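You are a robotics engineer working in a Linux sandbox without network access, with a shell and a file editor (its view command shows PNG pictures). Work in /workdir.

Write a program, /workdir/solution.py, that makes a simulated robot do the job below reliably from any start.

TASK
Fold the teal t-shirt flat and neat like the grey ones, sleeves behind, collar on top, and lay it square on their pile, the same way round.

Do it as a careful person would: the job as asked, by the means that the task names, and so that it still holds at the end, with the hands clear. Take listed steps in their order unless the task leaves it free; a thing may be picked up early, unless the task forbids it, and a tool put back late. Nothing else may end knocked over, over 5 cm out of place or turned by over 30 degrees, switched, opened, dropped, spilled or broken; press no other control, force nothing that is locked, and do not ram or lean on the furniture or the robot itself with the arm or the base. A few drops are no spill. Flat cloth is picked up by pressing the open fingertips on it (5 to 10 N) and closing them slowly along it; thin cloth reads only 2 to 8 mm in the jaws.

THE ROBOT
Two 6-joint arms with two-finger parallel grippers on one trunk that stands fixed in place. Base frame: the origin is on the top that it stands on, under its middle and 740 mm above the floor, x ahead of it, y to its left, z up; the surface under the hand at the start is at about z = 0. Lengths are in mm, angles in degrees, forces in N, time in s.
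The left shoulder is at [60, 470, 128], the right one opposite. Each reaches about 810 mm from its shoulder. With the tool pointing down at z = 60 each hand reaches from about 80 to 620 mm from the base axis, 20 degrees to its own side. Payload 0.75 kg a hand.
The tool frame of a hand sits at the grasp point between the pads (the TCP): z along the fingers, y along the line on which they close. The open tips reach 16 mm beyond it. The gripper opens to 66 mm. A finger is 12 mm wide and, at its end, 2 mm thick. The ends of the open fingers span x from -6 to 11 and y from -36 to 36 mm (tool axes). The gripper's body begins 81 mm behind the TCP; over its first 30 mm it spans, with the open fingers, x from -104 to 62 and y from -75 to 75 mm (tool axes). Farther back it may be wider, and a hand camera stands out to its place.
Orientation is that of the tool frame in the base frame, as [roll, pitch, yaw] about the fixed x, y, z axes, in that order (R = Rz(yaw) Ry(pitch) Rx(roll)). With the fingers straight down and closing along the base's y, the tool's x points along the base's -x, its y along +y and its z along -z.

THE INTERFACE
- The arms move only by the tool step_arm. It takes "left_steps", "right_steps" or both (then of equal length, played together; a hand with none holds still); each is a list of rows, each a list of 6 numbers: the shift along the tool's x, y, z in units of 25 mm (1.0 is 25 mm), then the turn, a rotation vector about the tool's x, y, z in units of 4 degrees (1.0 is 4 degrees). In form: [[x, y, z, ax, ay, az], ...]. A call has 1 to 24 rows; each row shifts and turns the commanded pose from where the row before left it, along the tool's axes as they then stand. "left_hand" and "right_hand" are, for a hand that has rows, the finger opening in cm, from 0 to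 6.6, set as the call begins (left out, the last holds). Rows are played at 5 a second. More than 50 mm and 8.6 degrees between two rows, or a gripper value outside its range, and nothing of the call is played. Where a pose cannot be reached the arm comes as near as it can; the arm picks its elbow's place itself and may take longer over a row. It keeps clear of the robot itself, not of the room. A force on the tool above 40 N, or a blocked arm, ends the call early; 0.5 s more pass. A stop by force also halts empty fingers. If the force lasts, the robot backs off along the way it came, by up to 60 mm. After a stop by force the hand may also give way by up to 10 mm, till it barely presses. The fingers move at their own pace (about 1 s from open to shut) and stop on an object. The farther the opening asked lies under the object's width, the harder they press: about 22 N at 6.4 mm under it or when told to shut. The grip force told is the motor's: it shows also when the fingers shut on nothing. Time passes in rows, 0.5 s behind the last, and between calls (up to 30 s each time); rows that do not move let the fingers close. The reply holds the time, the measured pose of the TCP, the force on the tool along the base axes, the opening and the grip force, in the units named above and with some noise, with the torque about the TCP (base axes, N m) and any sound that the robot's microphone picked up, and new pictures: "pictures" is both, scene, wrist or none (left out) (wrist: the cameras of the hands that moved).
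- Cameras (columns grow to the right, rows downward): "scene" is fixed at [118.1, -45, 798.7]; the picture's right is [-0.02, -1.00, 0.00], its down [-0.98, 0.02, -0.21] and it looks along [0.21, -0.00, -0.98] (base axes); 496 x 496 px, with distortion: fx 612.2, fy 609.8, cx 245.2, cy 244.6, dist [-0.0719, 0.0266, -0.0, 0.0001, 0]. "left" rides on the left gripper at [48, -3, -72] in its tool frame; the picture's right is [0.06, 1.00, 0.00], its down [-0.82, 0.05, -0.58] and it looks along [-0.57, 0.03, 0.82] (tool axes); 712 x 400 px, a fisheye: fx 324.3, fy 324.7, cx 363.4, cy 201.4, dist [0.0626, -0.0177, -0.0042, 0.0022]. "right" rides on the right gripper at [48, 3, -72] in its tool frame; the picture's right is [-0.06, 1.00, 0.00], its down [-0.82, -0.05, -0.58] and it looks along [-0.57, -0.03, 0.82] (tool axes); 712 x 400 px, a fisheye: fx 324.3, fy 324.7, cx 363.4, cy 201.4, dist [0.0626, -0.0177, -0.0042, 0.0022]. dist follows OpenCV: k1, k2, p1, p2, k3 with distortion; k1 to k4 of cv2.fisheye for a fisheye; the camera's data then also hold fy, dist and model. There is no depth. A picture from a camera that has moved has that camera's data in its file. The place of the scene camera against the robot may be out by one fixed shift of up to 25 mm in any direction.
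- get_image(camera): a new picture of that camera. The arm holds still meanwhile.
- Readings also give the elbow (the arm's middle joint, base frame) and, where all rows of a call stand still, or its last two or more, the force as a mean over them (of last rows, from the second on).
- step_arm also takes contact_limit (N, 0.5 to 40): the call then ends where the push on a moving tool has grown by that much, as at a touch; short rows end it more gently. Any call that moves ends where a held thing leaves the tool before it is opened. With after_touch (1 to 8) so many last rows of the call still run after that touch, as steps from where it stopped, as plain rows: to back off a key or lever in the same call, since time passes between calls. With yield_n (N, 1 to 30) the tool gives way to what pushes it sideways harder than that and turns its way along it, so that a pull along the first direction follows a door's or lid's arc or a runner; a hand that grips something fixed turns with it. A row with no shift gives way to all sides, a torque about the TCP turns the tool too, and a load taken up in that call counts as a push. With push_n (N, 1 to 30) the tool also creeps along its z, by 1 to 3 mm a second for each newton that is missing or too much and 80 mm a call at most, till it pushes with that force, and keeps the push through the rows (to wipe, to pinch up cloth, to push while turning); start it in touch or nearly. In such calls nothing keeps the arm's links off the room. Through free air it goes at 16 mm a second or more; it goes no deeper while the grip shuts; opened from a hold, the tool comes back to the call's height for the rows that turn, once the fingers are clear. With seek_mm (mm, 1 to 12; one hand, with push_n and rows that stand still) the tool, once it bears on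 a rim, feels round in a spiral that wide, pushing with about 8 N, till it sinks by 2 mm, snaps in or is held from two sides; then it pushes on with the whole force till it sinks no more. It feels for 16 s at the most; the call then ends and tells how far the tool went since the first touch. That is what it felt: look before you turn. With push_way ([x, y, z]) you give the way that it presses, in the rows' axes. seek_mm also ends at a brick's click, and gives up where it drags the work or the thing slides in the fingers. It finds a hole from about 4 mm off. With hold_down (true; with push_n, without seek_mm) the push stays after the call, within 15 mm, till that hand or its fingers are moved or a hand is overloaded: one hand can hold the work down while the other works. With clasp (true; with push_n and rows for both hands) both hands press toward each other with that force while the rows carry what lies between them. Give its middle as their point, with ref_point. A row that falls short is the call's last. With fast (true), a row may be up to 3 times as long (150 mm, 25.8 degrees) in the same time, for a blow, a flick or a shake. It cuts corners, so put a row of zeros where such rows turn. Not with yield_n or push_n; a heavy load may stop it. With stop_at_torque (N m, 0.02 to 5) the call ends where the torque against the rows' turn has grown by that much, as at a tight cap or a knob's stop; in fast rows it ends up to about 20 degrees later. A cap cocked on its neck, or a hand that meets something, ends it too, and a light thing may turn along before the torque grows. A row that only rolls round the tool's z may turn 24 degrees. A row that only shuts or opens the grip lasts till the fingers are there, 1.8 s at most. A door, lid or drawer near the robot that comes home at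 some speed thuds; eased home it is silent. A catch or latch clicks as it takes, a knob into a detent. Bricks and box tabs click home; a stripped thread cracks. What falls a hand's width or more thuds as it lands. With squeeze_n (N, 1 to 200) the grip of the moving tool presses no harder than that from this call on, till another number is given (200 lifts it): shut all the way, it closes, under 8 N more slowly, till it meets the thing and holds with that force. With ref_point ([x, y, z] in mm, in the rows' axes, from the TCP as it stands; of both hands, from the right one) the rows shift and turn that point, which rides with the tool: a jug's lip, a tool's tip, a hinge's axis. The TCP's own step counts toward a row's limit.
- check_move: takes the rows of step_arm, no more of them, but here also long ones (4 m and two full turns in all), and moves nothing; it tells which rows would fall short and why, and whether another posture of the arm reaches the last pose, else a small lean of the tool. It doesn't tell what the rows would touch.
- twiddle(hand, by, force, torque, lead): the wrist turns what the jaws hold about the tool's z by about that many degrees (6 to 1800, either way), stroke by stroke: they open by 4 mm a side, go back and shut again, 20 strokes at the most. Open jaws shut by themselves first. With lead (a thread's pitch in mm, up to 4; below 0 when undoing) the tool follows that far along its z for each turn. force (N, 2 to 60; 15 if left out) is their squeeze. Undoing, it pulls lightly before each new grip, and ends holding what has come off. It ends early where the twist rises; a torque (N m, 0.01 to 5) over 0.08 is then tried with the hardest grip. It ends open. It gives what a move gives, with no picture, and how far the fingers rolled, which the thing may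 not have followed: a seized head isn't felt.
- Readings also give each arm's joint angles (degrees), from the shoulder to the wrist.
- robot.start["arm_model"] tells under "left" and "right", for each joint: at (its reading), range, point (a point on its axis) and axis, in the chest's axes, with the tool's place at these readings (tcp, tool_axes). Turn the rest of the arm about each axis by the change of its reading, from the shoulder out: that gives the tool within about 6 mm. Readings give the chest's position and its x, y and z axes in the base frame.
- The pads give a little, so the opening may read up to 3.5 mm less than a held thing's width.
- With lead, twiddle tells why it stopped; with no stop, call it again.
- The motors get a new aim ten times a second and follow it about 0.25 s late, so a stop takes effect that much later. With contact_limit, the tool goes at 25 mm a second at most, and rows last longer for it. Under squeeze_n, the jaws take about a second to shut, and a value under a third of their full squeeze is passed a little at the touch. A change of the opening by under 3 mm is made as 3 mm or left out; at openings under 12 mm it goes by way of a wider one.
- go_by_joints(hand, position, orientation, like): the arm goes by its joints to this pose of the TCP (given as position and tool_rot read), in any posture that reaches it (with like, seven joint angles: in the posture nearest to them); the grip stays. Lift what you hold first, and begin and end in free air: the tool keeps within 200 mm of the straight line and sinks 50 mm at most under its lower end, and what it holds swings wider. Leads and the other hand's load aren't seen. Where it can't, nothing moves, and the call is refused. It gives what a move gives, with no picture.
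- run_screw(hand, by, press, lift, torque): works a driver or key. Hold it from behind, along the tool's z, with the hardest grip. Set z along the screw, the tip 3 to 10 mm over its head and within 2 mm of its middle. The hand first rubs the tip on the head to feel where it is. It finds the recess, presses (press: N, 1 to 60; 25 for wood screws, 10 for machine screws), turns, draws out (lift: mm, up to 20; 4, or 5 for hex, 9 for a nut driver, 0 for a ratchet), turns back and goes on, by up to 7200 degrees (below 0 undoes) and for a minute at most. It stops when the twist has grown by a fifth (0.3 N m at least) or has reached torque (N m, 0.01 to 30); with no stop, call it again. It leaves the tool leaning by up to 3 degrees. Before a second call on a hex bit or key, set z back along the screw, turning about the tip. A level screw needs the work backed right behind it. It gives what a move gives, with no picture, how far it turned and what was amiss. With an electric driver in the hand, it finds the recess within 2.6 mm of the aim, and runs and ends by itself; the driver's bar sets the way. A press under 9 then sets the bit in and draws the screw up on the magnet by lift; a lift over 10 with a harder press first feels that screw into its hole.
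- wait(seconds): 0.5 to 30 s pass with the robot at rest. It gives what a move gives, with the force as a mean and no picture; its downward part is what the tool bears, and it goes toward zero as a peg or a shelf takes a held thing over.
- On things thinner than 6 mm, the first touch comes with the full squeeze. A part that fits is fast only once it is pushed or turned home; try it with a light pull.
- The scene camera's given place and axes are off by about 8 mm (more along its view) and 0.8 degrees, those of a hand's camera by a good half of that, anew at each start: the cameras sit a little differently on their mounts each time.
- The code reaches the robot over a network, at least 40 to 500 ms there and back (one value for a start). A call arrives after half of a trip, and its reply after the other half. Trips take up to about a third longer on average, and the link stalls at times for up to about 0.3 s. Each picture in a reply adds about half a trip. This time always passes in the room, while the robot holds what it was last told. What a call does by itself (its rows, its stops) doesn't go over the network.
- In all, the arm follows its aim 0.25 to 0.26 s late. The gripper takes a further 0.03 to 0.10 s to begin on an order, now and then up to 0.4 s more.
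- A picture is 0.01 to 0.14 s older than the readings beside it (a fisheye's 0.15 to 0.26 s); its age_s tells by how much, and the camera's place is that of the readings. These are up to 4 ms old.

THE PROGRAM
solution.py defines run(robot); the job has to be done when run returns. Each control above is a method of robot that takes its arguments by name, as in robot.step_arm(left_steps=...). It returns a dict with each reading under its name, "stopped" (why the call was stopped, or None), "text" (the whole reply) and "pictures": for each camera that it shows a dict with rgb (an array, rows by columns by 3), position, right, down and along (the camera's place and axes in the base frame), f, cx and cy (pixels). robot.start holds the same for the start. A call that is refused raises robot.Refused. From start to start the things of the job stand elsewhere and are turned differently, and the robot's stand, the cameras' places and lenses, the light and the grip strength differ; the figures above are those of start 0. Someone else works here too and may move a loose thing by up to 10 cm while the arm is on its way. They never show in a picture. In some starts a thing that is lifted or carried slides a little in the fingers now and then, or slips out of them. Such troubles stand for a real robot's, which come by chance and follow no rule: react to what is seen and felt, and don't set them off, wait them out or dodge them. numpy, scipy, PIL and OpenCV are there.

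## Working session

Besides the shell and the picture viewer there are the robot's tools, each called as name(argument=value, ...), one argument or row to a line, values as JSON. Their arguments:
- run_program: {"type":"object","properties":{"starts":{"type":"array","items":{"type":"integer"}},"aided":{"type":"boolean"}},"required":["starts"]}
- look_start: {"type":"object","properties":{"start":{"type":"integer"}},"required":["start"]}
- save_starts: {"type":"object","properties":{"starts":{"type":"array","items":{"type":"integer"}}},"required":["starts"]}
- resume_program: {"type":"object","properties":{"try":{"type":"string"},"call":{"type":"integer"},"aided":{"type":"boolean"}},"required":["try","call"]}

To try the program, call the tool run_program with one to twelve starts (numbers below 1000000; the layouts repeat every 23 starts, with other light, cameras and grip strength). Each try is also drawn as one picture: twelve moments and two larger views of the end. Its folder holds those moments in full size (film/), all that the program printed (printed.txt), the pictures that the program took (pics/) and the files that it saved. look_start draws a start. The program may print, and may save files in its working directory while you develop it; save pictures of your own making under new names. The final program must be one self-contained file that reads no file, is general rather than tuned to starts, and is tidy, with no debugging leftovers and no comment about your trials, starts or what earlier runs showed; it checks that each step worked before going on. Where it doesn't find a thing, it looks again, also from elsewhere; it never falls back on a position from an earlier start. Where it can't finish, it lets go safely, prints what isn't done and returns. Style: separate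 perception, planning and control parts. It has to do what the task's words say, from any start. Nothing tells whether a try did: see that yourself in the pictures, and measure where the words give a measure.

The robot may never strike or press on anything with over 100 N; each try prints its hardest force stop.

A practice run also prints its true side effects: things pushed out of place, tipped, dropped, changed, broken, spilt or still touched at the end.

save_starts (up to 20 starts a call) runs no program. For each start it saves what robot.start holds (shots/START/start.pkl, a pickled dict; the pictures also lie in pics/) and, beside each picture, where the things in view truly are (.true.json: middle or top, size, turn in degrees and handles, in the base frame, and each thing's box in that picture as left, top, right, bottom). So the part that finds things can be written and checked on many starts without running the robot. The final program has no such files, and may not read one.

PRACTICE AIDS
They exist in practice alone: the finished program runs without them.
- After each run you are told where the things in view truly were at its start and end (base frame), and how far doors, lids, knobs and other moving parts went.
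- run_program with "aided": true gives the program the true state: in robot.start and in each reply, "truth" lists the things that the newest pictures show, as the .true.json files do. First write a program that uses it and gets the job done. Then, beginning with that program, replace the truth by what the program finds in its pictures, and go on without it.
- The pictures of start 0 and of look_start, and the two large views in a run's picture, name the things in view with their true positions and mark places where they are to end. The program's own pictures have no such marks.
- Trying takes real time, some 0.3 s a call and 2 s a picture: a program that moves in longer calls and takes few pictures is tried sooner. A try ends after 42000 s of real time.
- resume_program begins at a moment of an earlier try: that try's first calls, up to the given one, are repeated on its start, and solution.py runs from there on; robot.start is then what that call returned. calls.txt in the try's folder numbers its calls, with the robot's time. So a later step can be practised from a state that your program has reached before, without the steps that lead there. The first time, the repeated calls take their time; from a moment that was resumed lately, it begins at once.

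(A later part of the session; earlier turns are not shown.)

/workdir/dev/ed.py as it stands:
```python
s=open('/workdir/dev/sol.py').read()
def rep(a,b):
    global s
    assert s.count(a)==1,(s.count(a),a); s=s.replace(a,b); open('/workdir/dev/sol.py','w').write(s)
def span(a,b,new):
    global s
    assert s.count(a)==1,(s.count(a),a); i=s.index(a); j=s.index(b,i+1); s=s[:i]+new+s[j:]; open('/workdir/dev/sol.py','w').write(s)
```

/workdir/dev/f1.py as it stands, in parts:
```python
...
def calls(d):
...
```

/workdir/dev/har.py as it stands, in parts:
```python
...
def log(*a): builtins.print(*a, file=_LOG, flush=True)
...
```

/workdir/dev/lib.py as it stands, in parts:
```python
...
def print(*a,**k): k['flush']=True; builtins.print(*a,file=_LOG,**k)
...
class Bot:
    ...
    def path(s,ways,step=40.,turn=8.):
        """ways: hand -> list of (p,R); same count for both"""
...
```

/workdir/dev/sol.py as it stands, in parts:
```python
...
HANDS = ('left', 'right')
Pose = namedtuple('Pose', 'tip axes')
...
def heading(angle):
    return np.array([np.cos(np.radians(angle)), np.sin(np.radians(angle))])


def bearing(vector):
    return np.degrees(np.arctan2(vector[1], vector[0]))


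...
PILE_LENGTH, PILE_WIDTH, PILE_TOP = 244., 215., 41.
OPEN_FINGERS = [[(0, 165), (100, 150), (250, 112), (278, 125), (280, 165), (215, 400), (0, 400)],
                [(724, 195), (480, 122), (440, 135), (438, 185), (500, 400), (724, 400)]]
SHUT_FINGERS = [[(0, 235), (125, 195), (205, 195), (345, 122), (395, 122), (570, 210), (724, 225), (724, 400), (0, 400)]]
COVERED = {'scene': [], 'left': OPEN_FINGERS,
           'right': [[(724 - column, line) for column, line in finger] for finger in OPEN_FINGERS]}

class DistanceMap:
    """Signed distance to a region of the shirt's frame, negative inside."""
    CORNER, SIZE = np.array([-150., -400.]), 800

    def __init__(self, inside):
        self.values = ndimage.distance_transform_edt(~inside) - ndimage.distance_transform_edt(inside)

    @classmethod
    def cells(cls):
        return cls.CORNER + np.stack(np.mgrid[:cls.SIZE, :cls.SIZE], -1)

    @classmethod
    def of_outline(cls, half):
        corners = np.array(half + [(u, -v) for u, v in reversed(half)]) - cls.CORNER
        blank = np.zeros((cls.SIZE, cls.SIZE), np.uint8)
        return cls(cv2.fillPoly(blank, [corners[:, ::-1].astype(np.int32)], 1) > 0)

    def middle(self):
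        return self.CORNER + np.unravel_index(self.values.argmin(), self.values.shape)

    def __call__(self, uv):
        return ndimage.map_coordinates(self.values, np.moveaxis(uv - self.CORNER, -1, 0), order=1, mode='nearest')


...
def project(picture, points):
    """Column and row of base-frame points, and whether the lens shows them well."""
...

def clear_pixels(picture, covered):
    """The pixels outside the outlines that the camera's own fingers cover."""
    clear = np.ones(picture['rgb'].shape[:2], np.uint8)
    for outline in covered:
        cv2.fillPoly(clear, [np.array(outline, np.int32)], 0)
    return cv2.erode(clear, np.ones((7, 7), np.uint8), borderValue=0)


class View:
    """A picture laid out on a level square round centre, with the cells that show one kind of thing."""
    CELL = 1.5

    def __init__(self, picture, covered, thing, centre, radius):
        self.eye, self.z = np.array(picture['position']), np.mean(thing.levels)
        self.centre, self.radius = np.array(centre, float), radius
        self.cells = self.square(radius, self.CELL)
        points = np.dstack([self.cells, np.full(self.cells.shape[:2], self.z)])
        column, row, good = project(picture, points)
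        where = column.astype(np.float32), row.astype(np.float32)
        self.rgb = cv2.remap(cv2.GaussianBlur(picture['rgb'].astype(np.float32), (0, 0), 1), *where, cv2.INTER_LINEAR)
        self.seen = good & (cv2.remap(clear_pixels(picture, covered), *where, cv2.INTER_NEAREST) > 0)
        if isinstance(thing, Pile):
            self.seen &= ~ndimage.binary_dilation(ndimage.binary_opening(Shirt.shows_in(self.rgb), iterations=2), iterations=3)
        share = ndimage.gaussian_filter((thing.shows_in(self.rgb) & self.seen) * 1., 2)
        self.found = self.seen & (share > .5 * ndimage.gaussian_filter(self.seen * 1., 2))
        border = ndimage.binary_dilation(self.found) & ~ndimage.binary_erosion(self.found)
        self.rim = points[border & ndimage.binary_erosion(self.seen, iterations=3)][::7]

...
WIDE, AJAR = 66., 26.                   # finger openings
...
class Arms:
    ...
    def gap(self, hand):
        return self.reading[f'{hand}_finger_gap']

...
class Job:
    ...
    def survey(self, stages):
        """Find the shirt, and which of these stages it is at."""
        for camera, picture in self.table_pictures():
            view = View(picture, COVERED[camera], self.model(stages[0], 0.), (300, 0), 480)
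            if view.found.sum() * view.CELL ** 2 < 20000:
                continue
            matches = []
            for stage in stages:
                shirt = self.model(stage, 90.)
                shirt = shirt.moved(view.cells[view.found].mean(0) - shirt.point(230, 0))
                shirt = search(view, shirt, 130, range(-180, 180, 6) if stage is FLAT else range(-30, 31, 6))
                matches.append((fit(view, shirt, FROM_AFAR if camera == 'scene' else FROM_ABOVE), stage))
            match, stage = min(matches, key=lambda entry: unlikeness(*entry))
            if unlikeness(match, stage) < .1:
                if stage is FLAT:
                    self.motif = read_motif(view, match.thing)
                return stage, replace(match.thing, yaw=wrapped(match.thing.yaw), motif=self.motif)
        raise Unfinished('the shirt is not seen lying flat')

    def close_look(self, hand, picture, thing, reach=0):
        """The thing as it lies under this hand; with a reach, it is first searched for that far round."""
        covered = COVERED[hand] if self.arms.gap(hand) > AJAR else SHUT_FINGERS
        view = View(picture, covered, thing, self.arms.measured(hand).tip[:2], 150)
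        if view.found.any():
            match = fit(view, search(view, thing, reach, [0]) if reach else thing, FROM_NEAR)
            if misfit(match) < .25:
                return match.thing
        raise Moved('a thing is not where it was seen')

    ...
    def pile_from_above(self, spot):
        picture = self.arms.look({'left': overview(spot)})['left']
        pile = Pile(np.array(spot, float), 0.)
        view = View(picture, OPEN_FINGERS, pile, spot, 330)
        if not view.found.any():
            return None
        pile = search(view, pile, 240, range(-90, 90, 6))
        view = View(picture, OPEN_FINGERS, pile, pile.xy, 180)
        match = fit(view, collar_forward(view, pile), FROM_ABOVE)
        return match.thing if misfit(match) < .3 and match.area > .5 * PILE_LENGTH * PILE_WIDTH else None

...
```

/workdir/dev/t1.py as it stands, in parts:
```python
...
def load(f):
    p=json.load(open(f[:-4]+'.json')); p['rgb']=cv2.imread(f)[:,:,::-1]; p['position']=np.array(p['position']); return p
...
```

View /workdir/tmp/o.png

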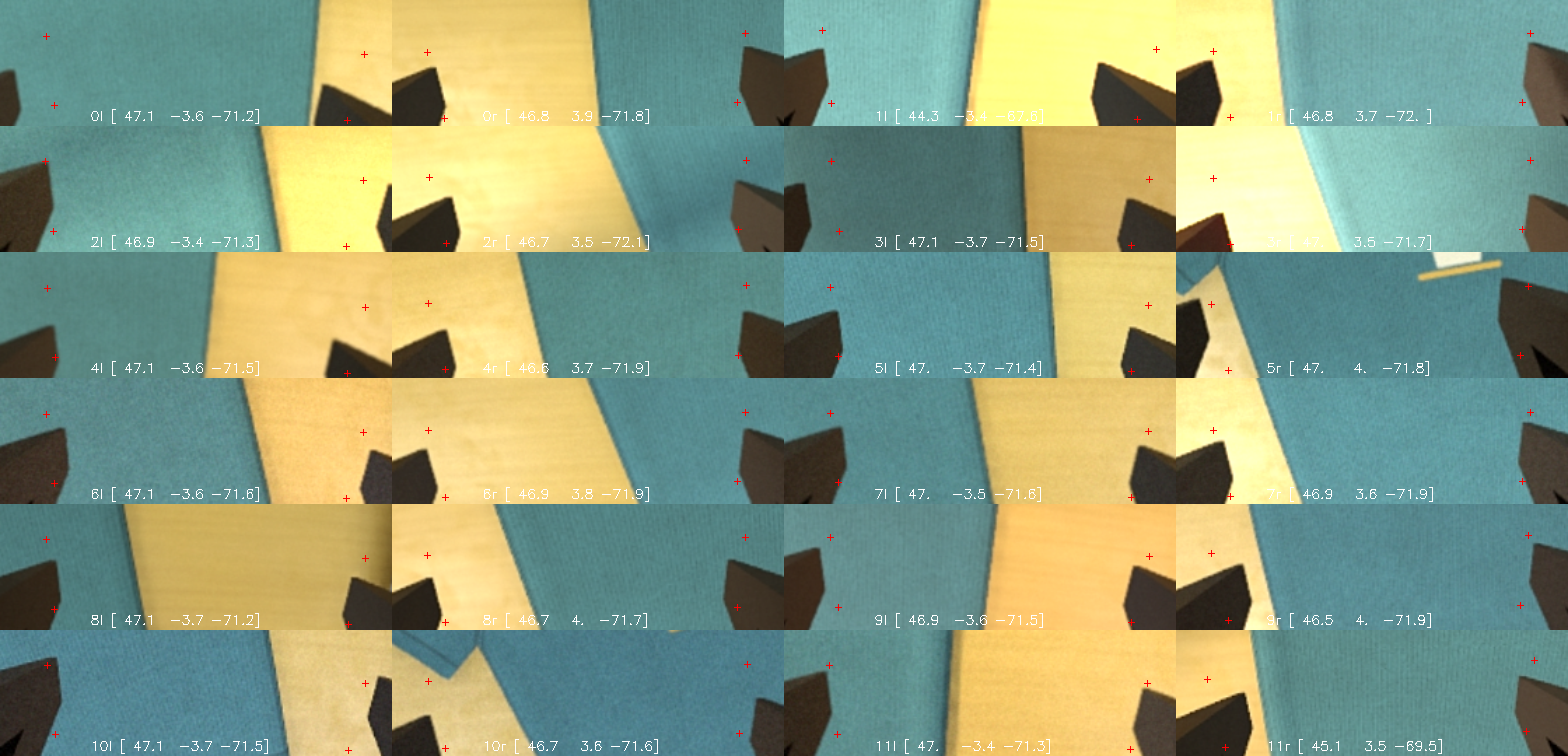

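```bash
cd /workdir; cp dev/sol.py dev/sol_047.py; PYTHONPATH=dev python3 - <<'E'
from ed import *
import ed
span("OPEN_FINGERS = [[","\n\n\nclass DistanceMap",'''FINGER_END = [(70, 29), (0, 0), (-6, 33), (10, 85)]         # in px, outward and down from a fingertip's corner
FINGER_COVER = [(-7, -9), (-14, 35), (18, 320), (400, 320), (400, 50), (170, 45), (5, -10)]''')
span("def clear_pixels(","class View:",'''class HandCamera:
    """Corrects the place of a hand's camera, which sits millimetres off, by where it shows the open fingers."""
    REACH = 45                          # px searched round each fingertip

    def __init__(self, picture, at, gap):
        darkness = -np.log(cv2.GaussianBlur(picture['rgb'][..., 1].astype(np.float32), (0, 0), 1) + 8)
        expected = self.corrected(picture, at, gap, np.zeros(3))['fingertips']
        found = [self.find_fingertip(darkness, tip, side) for tip, side in zip(expected, (-1, 1))]
        self.shift = least_squares(
            lambda shift: np.append((self.corrected(picture, at, gap, shift)['fingertips'] - found) / 2, shift / 5),
            np.zeros(3), loss='cauchy', f_scale=3).x

    @classmethod
    def find_fingertip(cls, darkness, near, side):
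        """The pixel where all edges of a finger's end have the dark on their inner side."""
        places = near + np.stack(np.mgrid[-cls.REACH:cls.REACH + 1, -cls.REACH:cls.REACH + 1], -1).reshape(-1, 1, 2)
        corners, contrasts = np.array(FINGER_END) * [side, 1], []
        for start, end in zip(corners, corners[1:]):
            inward = 2.5 * heading(bearing(end - start) - 90 * side)
            inner, outer = (ndimage.map_coordinates(darkness.T, (places + np.linspace(start, end, 12) + step).T, order=1)
                            for step in (inward, -inward))
            contrasts.append(np.tanh(2 * (inner - outer)).mean(0))
        return places[(np.min(contrasts, 0) + np.mean(contrasts, 0)).argmax(), 0]

    def corrected(self, picture, at, gap, shift=None):
        """The picture with the camera's true place, and with the pixels of the fingertips."""
        axes = np.array([picture['right'], picture['down'], picture['along']])
        picture = {**picture, 'position': picture['position'] + (self.shift if shift is None else shift) @ axes}
        corners = at.tip + np.array([[6, -gap / 2, 0], [6, gap / 2, 0]]) @ at.axes.T
        return {**picture, 'fingertips': np.column_stack(project(picture, corners)[:2])}


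def clear_pixels(picture):
    """The pixels that the camera's own fingers do not cover."""
    clear = np.ones(picture['rgb'].shape[:2], np.uint8)
    for tip, side in zip(picture.get('fingertips', ()), (-1, 1)):
        cv2.fillPoly(clear, [(tip + np.array(FINGER_COVER) * [side, 1]).astype(np.int32)], 0)
    return cv2.erode(clear, np.ones((7, 7), np.uint8), borderValue=0)


''')
rep("def __init__(self, picture, covered, thing,","def __init__(self, picture, thing,")
rep("clear_pixels(picture, covered)","clear_pixels(picture)")
rep("View(picture, COVERED[camera], ","View(picture, ")
rep("""        covered = COVERED[hand] if self.arms.gap(hand) > AJAR else SHUT_FINGERS
        view = View(picture, covered, ""","        view = View(picture, ")
ed.s=ed.s.replace("View(picture, OPEN_FINGERS,","View(picture,"); open('/workdir/dev/sol.py','w').write(ed.s)
E
cat > dev/t2.py <<'E'
import sys,glob,json,pickle,numpy as np,cv2
sys.path.insert(0,'/workdir/dev'); from sol import *; from t1 import load; from f1 import calls,loc
st=pickle.load(open('/workdir/shots/3/start.pkl','rb')); MOUNT={}
for h in HANDS:
    p=st['pictures'][h]; R=Rotation.from_euler('xyz',st[h+'_tool_rot'],degrees=True).as_matrix()
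    MOUNT[h]=(R.T@np.array([p['right'],p['down'],p['along']]).T,R.T@(p['position']-np.array(st[h+'_position']))-[0,0,16])
def hand_of(p,h):
    R=np.array([p['right'],p['down'],p['along']]).T@MOUNT[h][0].T; return Pose(p['position']-R@MOUNT[h][1],R)
if __name__=='__main__':
  I=[]; T=[]
  for d in sorted(glob.glob('/workdir/runs/04[67]_*')):
    o=d[-3:]; S={}
    for h in HANDS:
        F=sorted(glob.glob(f'{d}/pics/*_{h}.png'))[:4]; sh=[]
        for f in F:
            p=load(f); at=hand_of(p,h); c=HandCamera(p,at,66); sh.append(c.shift)
            if f==F[0]:
                q=c.corrected(p,at,66); im=np.clip(p['rgb'][:,:,::-1]*1.4,0,255).astype(np.uint8).copy()
                for t,s in zip(q['fingertips'],(-1,1)): cv2.polylines(im,[(t+np.array(FINGER_END)*[s,1]).round().astype(np.int32)],False,(0,0,255))
                I.append(im[90:220,170:560])
        S[h]=np.median(sh,0)@MOUNT[h][0].T; o+=f" {h[0]} {S[h].round(1)} dev {np.abs(sh-np.median(sh,0)).max(1).round(1)}"
    C=calls(d); g=[c['lg'] for c in C if c['name']=='pinch/stroke' and 'lg' in c][2:]
    k=next(i for i,c in enumerate(C) if 'r' in c and c['r'][2]>380); sv=next(c for c in C[k:] if c['fits']); sz=min(sv['fits'],key=lambda f:f[3])[2]
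    print(o,'edge',sz[:2],'lgap %.1f'%np.mean(g)); T.append([*S['left'],*S['right'],*sz[:2],np.mean(g)])
  print(np.corrcoef(np.transpose(T))[6:,:6].round(2),np.mean(T,0).round(1),np.std(T,0).round(1))
  cv2.imwrite('/workdir/tmp/o.png',np.vstack([np.hstack(I[i:i+4]) for i in range(20,44,4)]))
E
time python3 dev/t2.py
```

```text
126 l [-11.1   1.4  10. ] dev [0.4 0.9 0.1 0. ] r [-9.   0.4  5.2] dev [0.6 0.2 0.2 0.7] edge [109, 93] lgap 1.7
127 l [ 1.9  3.  -0.9] dev [0.2 0.3 0.2 0.7] r [-0.4 -2.1 -0.7] dev [0.4 0.  0.  0.1] edge [104, 88] lgap 4.4
128 l [-8.8  2.6  0.4] dev [0.2 0.2 0.2 0.2] r [-2.   1.9  3.7] dev [0.4 0.  0.  0.1] edge [103, 94] lgap 4.4
129 l [-2.7 -1.9 -4.1] dev [0.2 0.2 0.2 0.2] r [-3.7 -2.  -0.5] dev [0.4 0.  0.1 0. ] edge [103, 90] lgap 5.0
130 l [-4.4  4.8  0.9] dev [0.2 0.  0.  0. ] r [-6.9  0.3 -1.5] dev [0.4 0.1 0.1 0.6] edge [102, 96] lgap 5.0
131 l [-13.5   3.6   6.4] dev [0.9 0.1 0.3 0.1] r [-6.1 -1.7  3. ] dev [0.4 0.1 0.1 0.4] edge [101, 94] lgap 2.5
132 l [ 5.1  2.4 -5. ] dev [0.2 0.2 0.2 0.7] r [-7.   6.   6.4] dev [0.4 0.1 0.1 0.7] edge [91, 77] lgap 4.1
133 l [ 4.9  0.7 -4.8] dev [0.  0.  0.  0.2] r [-3.8  2.9 -1.6] dev [0.4 0.5 0.4 0.4] edge [104, 96] lgap 6.3
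134 l [-6.5  5.   4.3] dev [0.6 0.2 0.2 0.2] r [-2.2 -5.9 -1.2] dev [0.1 0.1 0.1 0.3] edge [107, 106] lgap 5.2
135 l [-4.6  4.7 -0.3] dev [0.6 0.2 0.2 0.2] r [-5.6  2.8  0.4] dev [0.4 0.1 0.1 0.2] edge [100, 85] lgap 4.8
136 l [-10.8   7.9   3.9] dev [0.2 0.2 0.8 0.2] r [-4.8  4.7 10.6] dev [0.2 0.2 0.2 0.2] edge [92, 91] lgap 4.0
137 l [-4.7 -0.6 -2.8] dev [0.4 0.1 0.2 0.1] r [-10.5  -1.5   3. ] dev [0.8 0.1 0.4 0.1] edge [98, 100] lgap 3.6
138 l [2.3 3.3 6.3] dev [0.  0.  0.  1.3] r [-6.4  1.5 -0.2] dev [0.2 0.4 0.1 0.1] edge [102, 99] lgap 7.2
139 l [-3.9  2.9  5. ] dev [0.1 0.4 0.1 0.4] r [-7.6 -3.   3.4] dev [0.6 0.2 0.2 0.2] edge [108, 87] lgap 6.8
140 l [-7.2  3.4  0.2] dev [0.2 0.2 0.2 0.2] r [-10.3  -1.2   7.9] dev [0.2 0.2 0.3 0.2] edge [104, 96] lgap 5.0
141 l [ 0.6  3.  -3.1] dev [0.2 0.2 0.2 0.2] r [-6.8 -0.3  4.4] dev [0.2 0.2 0.2 0.2] edge [111, 89] lgap 7.0
142 l [-6.4 -1.   3.1] dev [0.1 0.1 0.1 0.4] r [-0.9 -6.4 -2.1] dev [0.  0.1 0.  0.4] edge [126, 108] lgap 6.7
143 l [-9.   3.1 -0.7] dev [0.6 0.2 0.2 0.2] r [-3.7 -0.9 -5.1] dev [0.2 0.1 0.1 0.9] edge [106, 93] lgap 6.5
144 l [-2.9  0.8  4.3] dev [0.1 0.1 0.1 0.8] r [-9.3  0.2  6.9] dev [0.4 0.  0.  0. ] edge [112, 98] lgap 5.4
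145 l [-0.1  0.5  4.3] dev [0.3 0.2 0.2 0.2] r [-0.2 -6.5 -3.8] dev [0.  0.  0.  0.5] edge [114, 95] lgap 6.3
146 l [ 0.9 -0.5 -1.2] dev [0.2 0.3 0.2 0.2] r [-5.3  0.3  8.6] dev [0.4 0.1 0.2 0.1] edge [101, 91] lgap 6.6
147 l [-1.5  1.2 -1.6] dev [0.2 0.2 0.2 0.7] r [ 2.1  0.8 -5.1] dev [0.5 0.  0.2 0. ] edge [105, 95] lgap 7.0
157 l [0.3 7.5 1.7] dev [0.  0.  0.4 0. ] r [-12.1  -2.1  14.5] dev [0.3 0.3 0.5 0.4] edge [108, 99] lgap 5.8
158 l [-9.5  1.   1.1] dev [0.2 0.2 0.2 0.6] r [ 1.3  1.9 -4.1] dev [0.4 0.2 0.2 0.3] edge [106, 94] lgap 3.6
[[-0.05 -0.34  0.32  0.21 -0.72 -0.28]
 [-0.25 -0.09  0.35  0.06 -0.58 -0.17]
 [ 0.55 -0.1  -0.25  0.19 -0.25 -0.22]] [ -3.8   2.4   1.2  -5.   -0.4   2.2 104.9  93.9   5.2] [5.  2.4 3.8 3.7 3.1 5.1 6.9 6.4 1.4]
real	0m25.157s
user	0m24.565s
sys	0m0.327s
```

View /workdir/tmp/o.png

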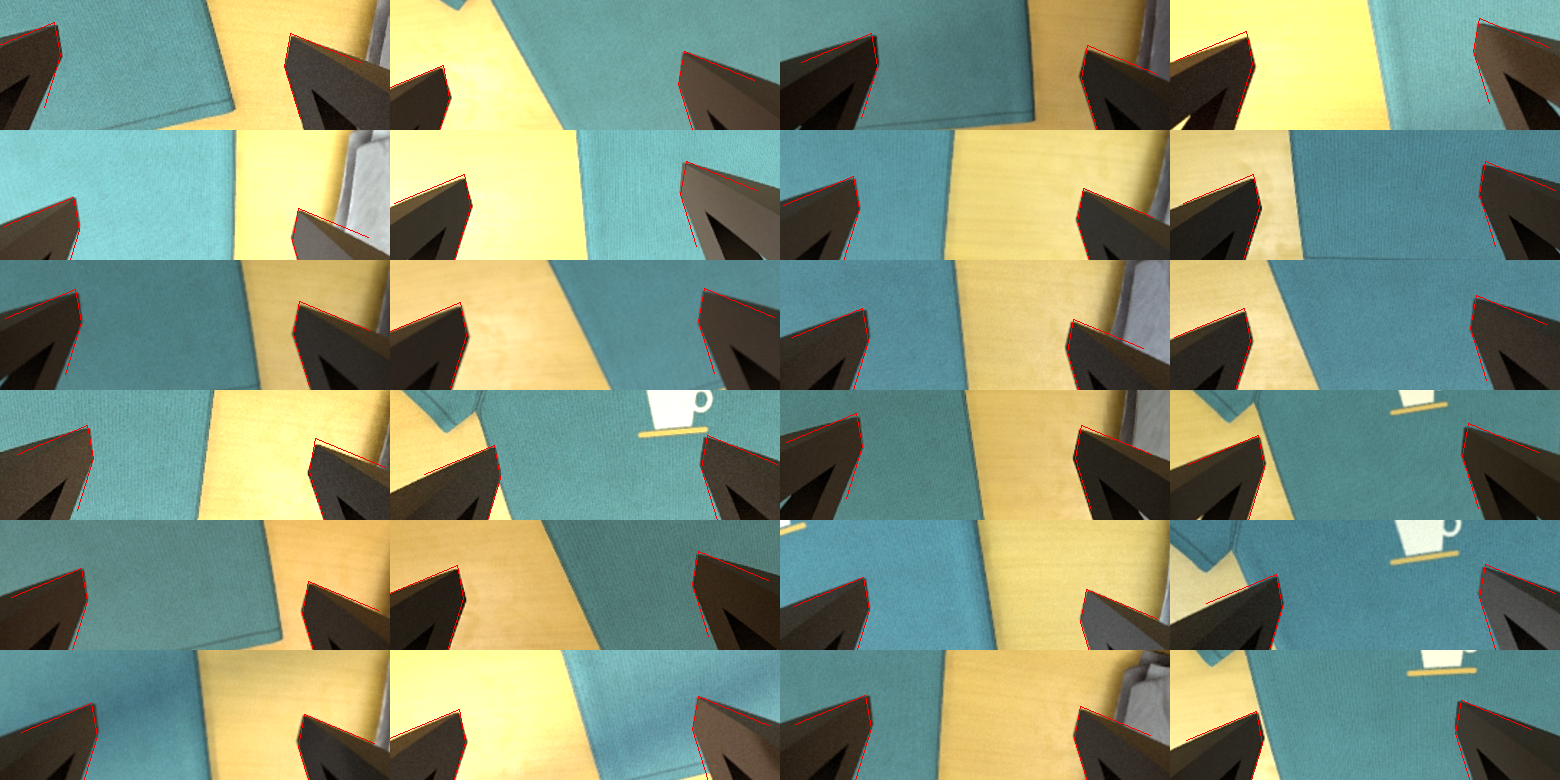

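```bash
cd /workdir && sed -n 1,460p dev/sol.py
```

```text
"""Fold the teal t-shirt like the grey ones and lay it on their pile.

The shirt lies flat and face up, and stays face up throughout. Each fold is made by pinching
the cloth on the fold line, lifting it and laying it down over the part that hangs: first one
side with its sleeve, then the other, then the hem, then the lower half. The left hand then
draws the packet by a corner up onto the pile.

Lengths are in mm and angles in degrees. A thing's own frame has u along its length, away from
the collar, and v to the left of that. Poses are those of the fingertips.
"""
from collections import namedtuple
from dataclasses import dataclass, replace

import cv2
import numpy as np
from scipy import ndimage
from scipy.optimize import least_squares
from scipy.spatial.transform import Rotation

HANDS = ('left', 'right')
Pose = namedtuple('Pose', 'tip axes')


class Unfinished(Exception):
    """The job cannot be carried on."""


class Blocked(Unfinished):
    """A move was stopped on its way."""


def heading(angle):
    return np.array([np.cos(np.radians(angle)), np.sin(np.radians(angle))])


def bearing(vector):
    return np.degrees(np.arctan2(vector[1], vector[0]))


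def wrapped(angle):
    return (angle + 180) % 360 - 180


def pose(xy, z, yaw, pitch=0., roll=0.):
    """Fingers down, closing across yaw; pitch points them toward yaw, roll to the left of it."""
    turn = Rotation.from_euler('ZXY', [yaw, roll, -pitch], degrees=True).as_matrix()
    return Pose(np.array([*xy, z], float), turn @ np.diag([-1., 1., -1.]))


def shifted(start, x=0., y=0., z=0.):
    return Pose(start.tip + [x, y, z], start.axes)


# ---------------------------------------------------------------------------------------------
# Perception
# ---------------------------------------------------------------------------------------------

HALF_OUTLINE = [(-1, 0), (-2, 14), (-7, 38), (-11, 48), (-18, 57), (-8, 68), (-3, 77), (19, 137),
                (34, 172), (96, 274), (106, 281), (204, 220), (190, 184), (483, 182)]
SHOULDER, HEM = 32., 461.               # u of the two ends of a side fold
UNFOLDED = 600.                         # an edge this far out cuts nothing off the outline
PILE_LENGTH, PILE_WIDTH, PILE_TOP = 244., 215., 41.
FINGER_END = [(70, 29), (0, 0), (-6, 33), (10, 85)]         # in px, outward and down from a fingertip's corner
FINGER_COVER = [(-7, -9), (-14, 35), (18, 320), (400, 320), (400, 50), (170, 45), (5, -10)]


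class DistanceMap:
    """Signed distance to a region of the shirt's frame, negative inside."""
    CORNER, SIZE = np.array([-150., -400.]), 800

    def __init__(self, inside):
        self.values = ndimage.distance_transform_edt(~inside) - ndimage.distance_transform_edt(inside)

    @classmethod
    def cells(cls):
        return cls.CORNER + np.stack(np.mgrid[:cls.SIZE, :cls.SIZE], -1)

    @classmethod
    def of_outline(cls, half):
        corners = np.array(half + [(u, -v) for u, v in reversed(half)]) - cls.CORNER
        blank = np.zeros((cls.SIZE, cls.SIZE), np.uint8)
        return cls(cv2.fillPoly(blank, [corners[:, ::-1].astype(np.int32)], 1) > 0)

    def middle(self):
        return self.CORNER + np.unravel_index(self.values.argmin(), self.values.shape)

    def __call__(self, uv):
        return ndimage.map_coordinates(self.values, np.moveaxis(uv - self.CORNER, -1, 0), order=1, mode='nearest')


OUTLINE = DistanceMap.of_outline(HALF_OUTLINE)


@dataclass(frozen=True)
class Thing:
    """Something that lies at xy, with its u along yaw."""
    xy: np.ndarray
    yaw: float
    sizes: tuple = ()

    def point(self, u, v):
        return self.xy + u * heading(self.yaw) + v * heading(self.yaw + 90)

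    def local(self, xy):
        return (xy - self.xy) @ np.array([heading(self.yaw), heading(self.yaw + 90)]).T

    def moved(self, shift, turn=0., pivot=None):
        pivot = self.xy if pivot is None else pivot
        arm = self.xy - pivot
        return replace(self, xy=pivot + shift + arm[0] * heading(turn) + arm[1] * heading(turn + 90),
                       yaw=self.yaw + turn)


@dataclass(frozen=True)
class Shirt(Thing):
    """xy is the neck. sizes: left edge at shoulder and hem, right edge likewise, and length."""
    levels: tuple = (3.,)
    motif: DistanceMap = None
    SURROUND = np.inf                   # how far round it nothing has its colour

    @staticmethod
    def shows_in(rgb):
        red, green = rgb[..., 0], rgb[..., 1]
        return green - red > np.maximum(4, .06 * (green + red))

    def edges(self, u):
        """How far the left and the right fold lie from the middle at u."""
        share = (u - SHOULDER) / (HEM - SHOULDER)
        return tuple(top + (low - top) * share for top, low in (self.sizes[:2], self.sizes[2:4]))

    def distance(self, xy):
        uv = self.local(xy)
        u, v = uv[..., 0], uv[..., 1]
        left, right = self.edges(u)
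        parts = [OUTLINE(uv), v - left, -v - right, u - self.sizes[4]]
        return np.maximum.reduce(parts + ([-self.motif(uv)] if self.motif else []))


@dataclass(frozen=True)
class Pile(Thing):
    """xy is the middle."""
    levels: tuple = (12., PILE_TOP - 8)
    SURROUND = 40.

    @staticmethod
    def shows_in(rgb):
        red, blue = rgb[..., 0], rgb[..., 2]
        return (red - blue < .2 * (red + blue)) & (red + blue > 50) & ~Shirt.shows_in(rgb)

    def distance(self, xy):
        return (np.abs(self.local(xy)) - [PILE_LENGTH / 2, PILE_WIDTH / 2]).max(-1)


def project(picture, points):
    """Column and row of base-frame points, and whether the lens shows them well."""
    x, y, z = np.moveaxis((points - picture['position']) @ np.array(
        [picture['right'], picture['down'], picture['along']]).T, -1, 0)
    off_axis, k = np.hypot(x, y) + 1e-9, picture['dist']
    angle = np.arctan2(off_axis, z)
    if picture['model'] == 'fisheye':
        radius, good = angle * np.polyval([*k[3::-1], 1], angle ** 2), angle < np.radians(60)
    else:
        slope, good = np.tan(np.minimum(angle, 1)), angle < np.radians(40)
        radius = slope * np.polyval([k[4], k[1], k[0], 1], slope ** 2)
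    return (picture['cx'] + picture['f'] * radius * x / off_axis,
            picture['cy'] + picture['fy'] * radius * y / off_axis, good)


class HandCamera:
    """Corrects the place of a hand's camera, which sits millimetres off, by where it shows the open fingers."""
    REACH = 45                          # px searched round each fingertip

    def __init__(self, picture, at, gap):
        darkness = -np.log(cv2.GaussianBlur(picture['rgb'][..., 1].astype(np.float32), (0, 0), 1) + 8)
        expected = self.corrected(picture, at, gap, np.zeros(3))['fingertips']
        found = [self.find_fingertip(darkness, tip, side) for tip, side in zip(expected, (-1, 1))]
        self.shift = least_squares(
            lambda shift: np.append((self.corrected(picture, at, gap, shift)['fingertips'] - found) / 2, shift / 5),
            np.zeros(3), loss='cauchy', f_scale=3).x

    @classmethod
    def find_fingertip(cls, darkness, near, side):
        """The pixel where all edges of a finger's end have the dark on their inner side."""
        places = near + np.stack(np.mgrid[-cls.REACH:cls.REACH + 1, -cls.REACH:cls.REACH + 1], -1).reshape(-1, 1, 2)
        corners, contrasts = np.array(FINGER_END) * [side, 1], []
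        for start, end in zip(corners, corners[1:]):
            inward = 2.5 * heading(bearing(end - start) - 90 * side)
            inner, outer = (ndimage.map_coordinates(darkness.T, (places + np.linspace(start, end, 12) + step).T, order=1)
                            for step in (inward, -inward))
            contrasts.append(np.tanh(2 * (inner - outer)).mean(0))
        return places[(np.min(contrasts, 0) + np.mean(contrasts, 0)).argmax(), 0]

    def corrected(self, picture, at, gap, shift=None):
        """The picture with the camera's true place, and with the pixels of the fingertips."""
        axes = np.array([picture['right'], picture['down'], picture['along']])
        picture = {**picture, 'position': picture['position'] + (self.shift if shift is None else shift) @ axes}
        corners = at.tip + np.array([[6, -gap / 2, 0], [6, gap / 2, 0]]) @ at.axes.T
        return {**picture, 'fingertips': np.column_stack(project(picture, corners)[:2])}


def clear_pixels(picture):
    """The pixels that the camera's own fingers do not cover."""
    clear = np.ones(picture['rgb'].shape[:2], np.uint8)
    for tip, side in zip(picture.get('fingertips', ()), (-1, 1)):
        cv2.fillPoly(clear, [(tip + np.array(FINGER_COVER) * [side, 1]).astype(np.int32)], 0)
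    return cv2.erode(clear, np.ones((7, 7), np.uint8), borderValue=0)


class View:
    """A picture laid out on a level square round centre, with the cells that show one kind of thing."""
    CELL = 1.5

    def __init__(self, picture, thing, centre, radius):
        self.eye, self.z = np.array(picture['position']), np.mean(thing.levels)
        self.centre, self.radius = np.array(centre, float), radius
        self.cells = self.square(radius, self.CELL)
        points = np.dstack([self.cells, np.full(self.cells.shape[:2], self.z)])
        column, row, good = project(picture, points)
        where = column.astype(np.float32), row.astype(np.float32)
        self.rgb = cv2.remap(cv2.GaussianBlur(picture['rgb'].astype(np.float32), (0, 0), 1), *where, cv2.INTER_LINEAR)
        self.seen = good & (cv2.remap(clear_pixels(picture), *where, cv2.INTER_NEAREST) > 0)
        if isinstance(thing, Pile):
            self.seen &= ~ndimage.binary_dilation(ndimage.binary_opening(Shirt.shows_in(self.rgb), iterations=2), iterations=3)
        share = ndimage.gaussian_filter((thing.shows_in(self.rgb) & self.seen) * 1., 2)
        self.found = self.seen & (share > .5 * ndimage.gaussian_filter(self.seen * 1., 2))
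        border = ndimage.binary_dilation(self.found) & ~ndimage.binary_erosion(self.found)
        self.rim = points[border & ndimage.binary_erosion(self.seen, iterations=3)][::7]

    def square(self, radius, cell):
        steps = np.arange(-radius, radius + cell / 2, cell)
        return self.centre + np.stack(np.meshgrid(steps, steps, indexing='ij'), -1)

    def distance(self, thing, points, tilt=(0., 0.), rise=0.):
        """How far the rays to points miss the thing's silhouette, given an error of the camera's place."""
        pivot, turn = np.array([*self.centre, self.z]), Rotation.from_rotvec([*tilt, 0], degrees=True)
        eye, rays = pivot + turn.apply(self.eye - pivot) + [0, 0, rise], turn.apply(points - self.eye)
        drop = np.minimum(rays[:, 2:], -1)
        return np.minimum.reduce([thing.distance(eye[:2] + rays[:, :2] * (z - eye[2]) / drop) for z in thing.levels])


Match = namedtuple('Match', 'thing spill lack area')
Doubt = namedtuple('Doubt', 'shift turn size tilt rise focus')
FROM_AFAR = Doubt(shift=30., turn=5., size=12., tilt=.7, rise=15., focus=np.inf)
FROM_ABOVE = Doubt(shift=30., turn=5., size=12., tilt=3., rise=8., focus=np.inf)
FROM_NEAR = Doubt(shift=6., turn=3., size=5., tilt=3., rise=5., focus=60.)


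def search(view, thing, reach, turns):
    """The shift and turn of the thing, tried on a coarse grid, that best covers what the view shows."""
    every, cell = 4, 4 * view.CELL
    steps = int(reach / cell)
    votes = (np.where(view.found, 1, -1) * view.seen)[::every, ::every].astype(np.float32)
    shifts = cell * (steps - np.stack(np.mgrid[:2 * steps + 1, :2 * steps + 1], -1))
    pivot, tried = view.cells[view.found].mean(0), []
    for turn in turns:
        turned = thing.moved(0., turn, pivot)
        distance = turned.distance(view.square(view.radius + steps * cell, cell))
        pattern = np.select([distance < 0, distance < thing.SURROUND], [1, -1]).astype(np.float32)
        score = cv2.matchTemplate(pattern, votes, cv2.TM_CCORR) - 20 * (shifts ** 2).sum(-1) / reach ** 2
        best = np.unravel_index(score.argmax(), score.shape)
        tried.append((score[best], turn, turned.moved(shifts[best])))
    return max(tried, key=lambda entry: entry[:2])[2]


def fit(view, thing, doubt):
    """Adjust the thing and the camera's error to the rim in the view; the rim near its centre counts most.

    The match tells the areas that show the thing outside its outline, and that do not inside it.
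    """
    spread = np.array([doubt.shift] * 2 + [doubt.turn] + [doubt.tilt] * 2 + [doubt.rise] + [doubt.size] * len(thing.sizes))
    noise = 2 * (1 + (np.linalg.norm(view.rim[:, :2] - view.centre, axis=1) / doubt.focus) ** 2)

    def trial(change):
        change = change * spread
        resized = replace(thing, sizes=tuple(np.add(thing.sizes, change[6:])))
        return resized.moved(change[:2], change[2], view.centre), change[3:5], change[5]

    def errors(change, slack):
        tried, tilt, rise = trial(change)
        miss = view.distance(tried, view.rim, tilt, rise) / (noise + slack)
        return np.concatenate([.5 * np.sign(miss) * np.sqrt(2 * np.log1p(miss ** 2 / 2)), change])

    change = np.zeros(len(spread))
    for slack in (8., 0.) if len(view.rim) else ():
        change = least_squares(errors, change, args=(slack,), max_nfev=30).x
    thing, tilt, rise = trial(change)
    seen = view.seen & (np.linalg.norm(view.cells - view.centre, axis=-1) < 2 * doubt.focus)
    points = np.column_stack([view.cells[seen], np.full(seen.sum(), view.z)])
    distance, found = view.distance(thing, points, tilt, rise), view.found[seen]
    areas = (found & (distance > 8) & (distance < 150), ~found & (distance < -8), distance < 0)
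    return Match(thing, *(area.sum() * view.CELL ** 2 for area in areas))


def misfit(match):
    return (match.spill + match.lack + 1) / (match.area + 1)


def read_motif(view, shirt):
    """The print on the shirt's front, which marks the shirt where its outline does not."""
    holes = view.seen & ~view.found & (shirt.distance(view.cells) < -50)
    holes &= view.rgb.sum(-1) > np.median(view.rgb[view.found].sum(-1))
    where = (shirt.point(*np.moveaxis(DistanceMap.cells(), -1, 0)[..., None]) - view.cells[0, 0]) / view.CELL
    motif = ndimage.map_coordinates(holes * 1., np.moveaxis(where, -1, 0), order=1) > .5
    return DistanceMap(motif) if motif.sum() > 300 else None


def collar_forward(view, pile):
    """The pile with its u pointing away from the side where the neckline shows."""
    grey = view.rgb.mean(-1)
    lines = np.abs(ndimage.gaussian_filter(grey, 1) - ndimage.gaussian_filter(grey, 4))

    def neckline(turned):
        u, v = np.moveaxis(turned.local(view.cells), -1, 0)
        window = (u > -90) & (u < -35) & (np.abs(v) < 60) & ndimage.binary_erosion(view.found, iterations=6)
        return lines[window].mean() if window.sum() > 300 else 0.

    return max((replace(pile, yaw=wrapped(pile.yaw + turn)) for turn in (0, 90, 180, 270)), key=neckline)


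# ---------------------------------------------------------------------------------------------
# Planning
# ---------------------------------------------------------------------------------------------

SHOULDERS = {'left': np.array([60., 470., 128.]), 'right': np.array([60., -470., 128.])}
UPPER_ARM, FOREARM, WRIST_TO_TIP, TCP_TO_TIP = 306., 300., 216., 16.
GRIPPER_CORNERS = np.array([[x, side * y, z] for side in (1, -1) for x, y, z in (
    (62, 75, -97), (-40, 75, -97), (-104, 25, -97), (-130, 25, -136), (0, 75, -127))], float)
PARKED = {'left': pose((260, 400), 200, -60), 'right': pose((220, -470), 300, 45)}

Grip = namedtuple('Grip', 'xy yaw pitch')
Leg = namedtuple('Leg', 'stops pace')
Pinch = namedtuple('Pinch', 'opening least_gap')
ONE_LAYER, TWO_LAYERS, ALL_LAYERS = 1.2, 2.75, 5.5      # least finger gaps with so much cloth doubled in them


def above(grip, z):
    return pose(grip.xy, z, grip.yaw, grip.pitch)


def wrist(hand, at):
    """The wrist's place, from the shoulder."""
    return at.tip - WRIST_TO_TIP * at.axes[:, 2] - SHOULDERS[hand]


def in_reach(hand, at):
    """Whether the arm gets there without being stretched out or its wrist bent to the limit."""
    offset = wrist(hand, at)
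    length, level = np.linalg.norm(offset), np.hypot(*offset[:2])
    inner = np.arccos(np.clip((FOREARM ** 2 + length ** 2 - UPPER_ARM ** 2) / (2 * FOREARM * length), -1, 1))
    slope = np.arctan2(offset[2], level) - inner
    forearm = np.array([*(offset[:2] / level * np.cos(slope)), np.sin(slope)])
    return (length <= np.interp(at.tip[2], [30, 150], [590, 562])
            and forearm @ at.axes[:, 2] >= np.cos(np.radians(116)))


def reachable(hand, at):
    """The pose, with the fingers tilted away from the shoulder as far as the arm needs."""
    hinge = np.append(heading(bearing(at.tip - SHOULDERS[hand]) - 90), 0)
    for tilt in np.arange(0, 90, .5):
        tilted = Pose(at.tip, Rotation.from_rotvec(hinge * tilt, degrees=True).as_matrix() @ at.axes)
        if in_reach(hand, tilted):
            return tilted
    raise Unfinished(f'the {hand} hand cannot reach {np.round(at.tip)}')


def mast_clearance(hand, at):
    """The room between the arm and the camera mast, which stands on the base axis."""
    corners = at.tip + GRIPPER_CORNERS @ at.axes.T
    gripper = np.hypot(corners[:, 0], corners[:, 1]) - np.where(corners[:, 2] < 70, 55, 25)
    joint = SHOULDERS[hand] + wrist(hand, at)
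    links = np.vstack([np.linspace(SHOULDERS[hand], joint, 30), np.linspace(joint, at.tip - 106 * at.axes[:, 2], 5)])
    return min(gripper.min(), np.hypot(links[:, 0], links[:, 1]).min() - 65)


def easiest_grip(hand, xy, yaw):
    """The grip nearest to upright and to yaw that is in reach and clear of the mast."""
    def cost(grip):
        at = above(grip, 4)
        return (1.5 * (grip.yaw - yaw) ** 2 + grip.pitch ** 2 + 300 * max(0, np.linalg.norm(wrist(hand, at)) - 587)
                + 40 * max(0, 45 - mast_clearance(hand, at)))

    return min((Grip(xy, yaw + twist, pitch) for twist in range(-35, 36, 5) for pitch in range(-40, 41, 2)), key=cost)


def camera_on(target, distance, azimuth, elevation):
    """The pose from which a hand's camera looks at target."""
    axes = pose((0, 0), 0, azimuth, 55 - elevation).axes
    return Pose(np.array(target, float) - axes @ (distance * np.array([-.57, 0, .82]) + [48, 0, -88]), axes)


class SideFold:
    """A fold along the shirt: the left hand pinches its line at the hem, the right at the shoulder."""
    cloth_top = 4.
    pinches = Pinch(42, TWO_LAYERS), Pinch(52, TWO_LAYERS), Pinch(52, ONE_LAYER)
    line = (0., 0.)                     # v of the fold at the shoulder and at the hem

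    def __init__(self, seen):
        hem, shoulder = seen['left'].point(HEM, self.line[1]), seen['right'].point(SHOULDER, self.line[0])
        self.middle, self.yaw = (hem + shoulder) / 2, bearing(hem - shoulder)
        self.span = np.linalg.norm(hem - shoulder) - 3
        self.grips = {'left': easiest_grip('left', hem, self.yaw - 180),
                      'right': easiest_grip('right', shoulder, self.yaw)}

    def hands(self, middle, yaw, z, leans=(0, 0), pitches=(0, 0), twist=.6):
        """The line held taut along yaw; a lean points the fingers to the left of it."""
        reach, turn = self.span / 2 * heading(yaw), yaw - self.yaw
        left, right = self.grips['left'].yaw + 180 - self.yaw, self.grips['right'].yaw - self.yaw
        return {'left': pose(middle + reach, z, self.yaw + turn - 180 + twist * left, pitches[0], -leans[0]),
                'right': pose(middle - reach, z, self.yaw + turn + twist * right, pitches[1], leans[1])}

    def across(self, distance):
        return self.middle + distance * heading(self.yaw + 90)

    def lift(self):
        pitches = [self.grips[hand].pitch for hand in HANDS]
        return self.hands(self.across(-np.sign(self.line[0]) * 20), self.yaw, 50, pitches=pitches, twist=1)


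class LeftSide(SideFold):
    """The shirt is lifted clear, turned across the table, and laid down toward the robot."""
    line = (104., 96.)
    LAID_AT = np.array([160., -108.])

    def approach(self):
        return [{hand: pose((np.clip(grip.xy[0], 250, 400), grip.xy[1] + aside), 200, yaw)
                 for (hand, grip), aside, yaw in zip(self.grips.items(), (100, -150), (-90, 0))}]

    def swing(self, ahead, z, lean, pitch=0, yaw=90):
        return self.hands(self.LAID_AT + [ahead, 0], yaw, z, (lean, .4 * lean), (pitch, 0))

    def carry(self):
        rising = self.hands(np.array([max(345, self.middle[0] + 15), self.middle[1] - 60]), self.yaw + 20, 220,
                            pitches=(self.grips['left'].pitch, self.grips['right'].pitch / 2))
        return [Leg([rising, self.swing(200, 390, -15, 0, 60), self.swing(290, 405, -35, 10),
                     self.swing(375, 405, -40, 10), self.swing(375, 405, -40, 10)], 45),
                Leg([self.swing(325, 335, -40, 10), self.swing(185, 180, -30), self.swing(75, 72, -22),
                     self.swing(15, 20, -18), self.swing(0, 12, -18)], 28)]

    def leave(self):
        return self.swing(-10, 60, -10)


class RightSide(SideFold):
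    """The line is drawn back over the shirt till the side hangs, and laid down over it again."""
    line = (-104., -78.)

    def approach(self):
        return [{hand: above(grip, 100) for hand, grip in self.grips.items()}]

    def swing(self, back, z, lean):
        return self.hands(self.across(back), self.yaw, z, (lean, lean))

    def carry(self):
        return [Leg([self.swing(*stop) for stop in (
            (100, 115, 15), (170, 190, 25), (160, 160, 30), (90, 90, 35), (20, 22, 35), (0, 12, 35))], 24)]

    def leave(self):
        return self.swing(-25, 55, 35)
```

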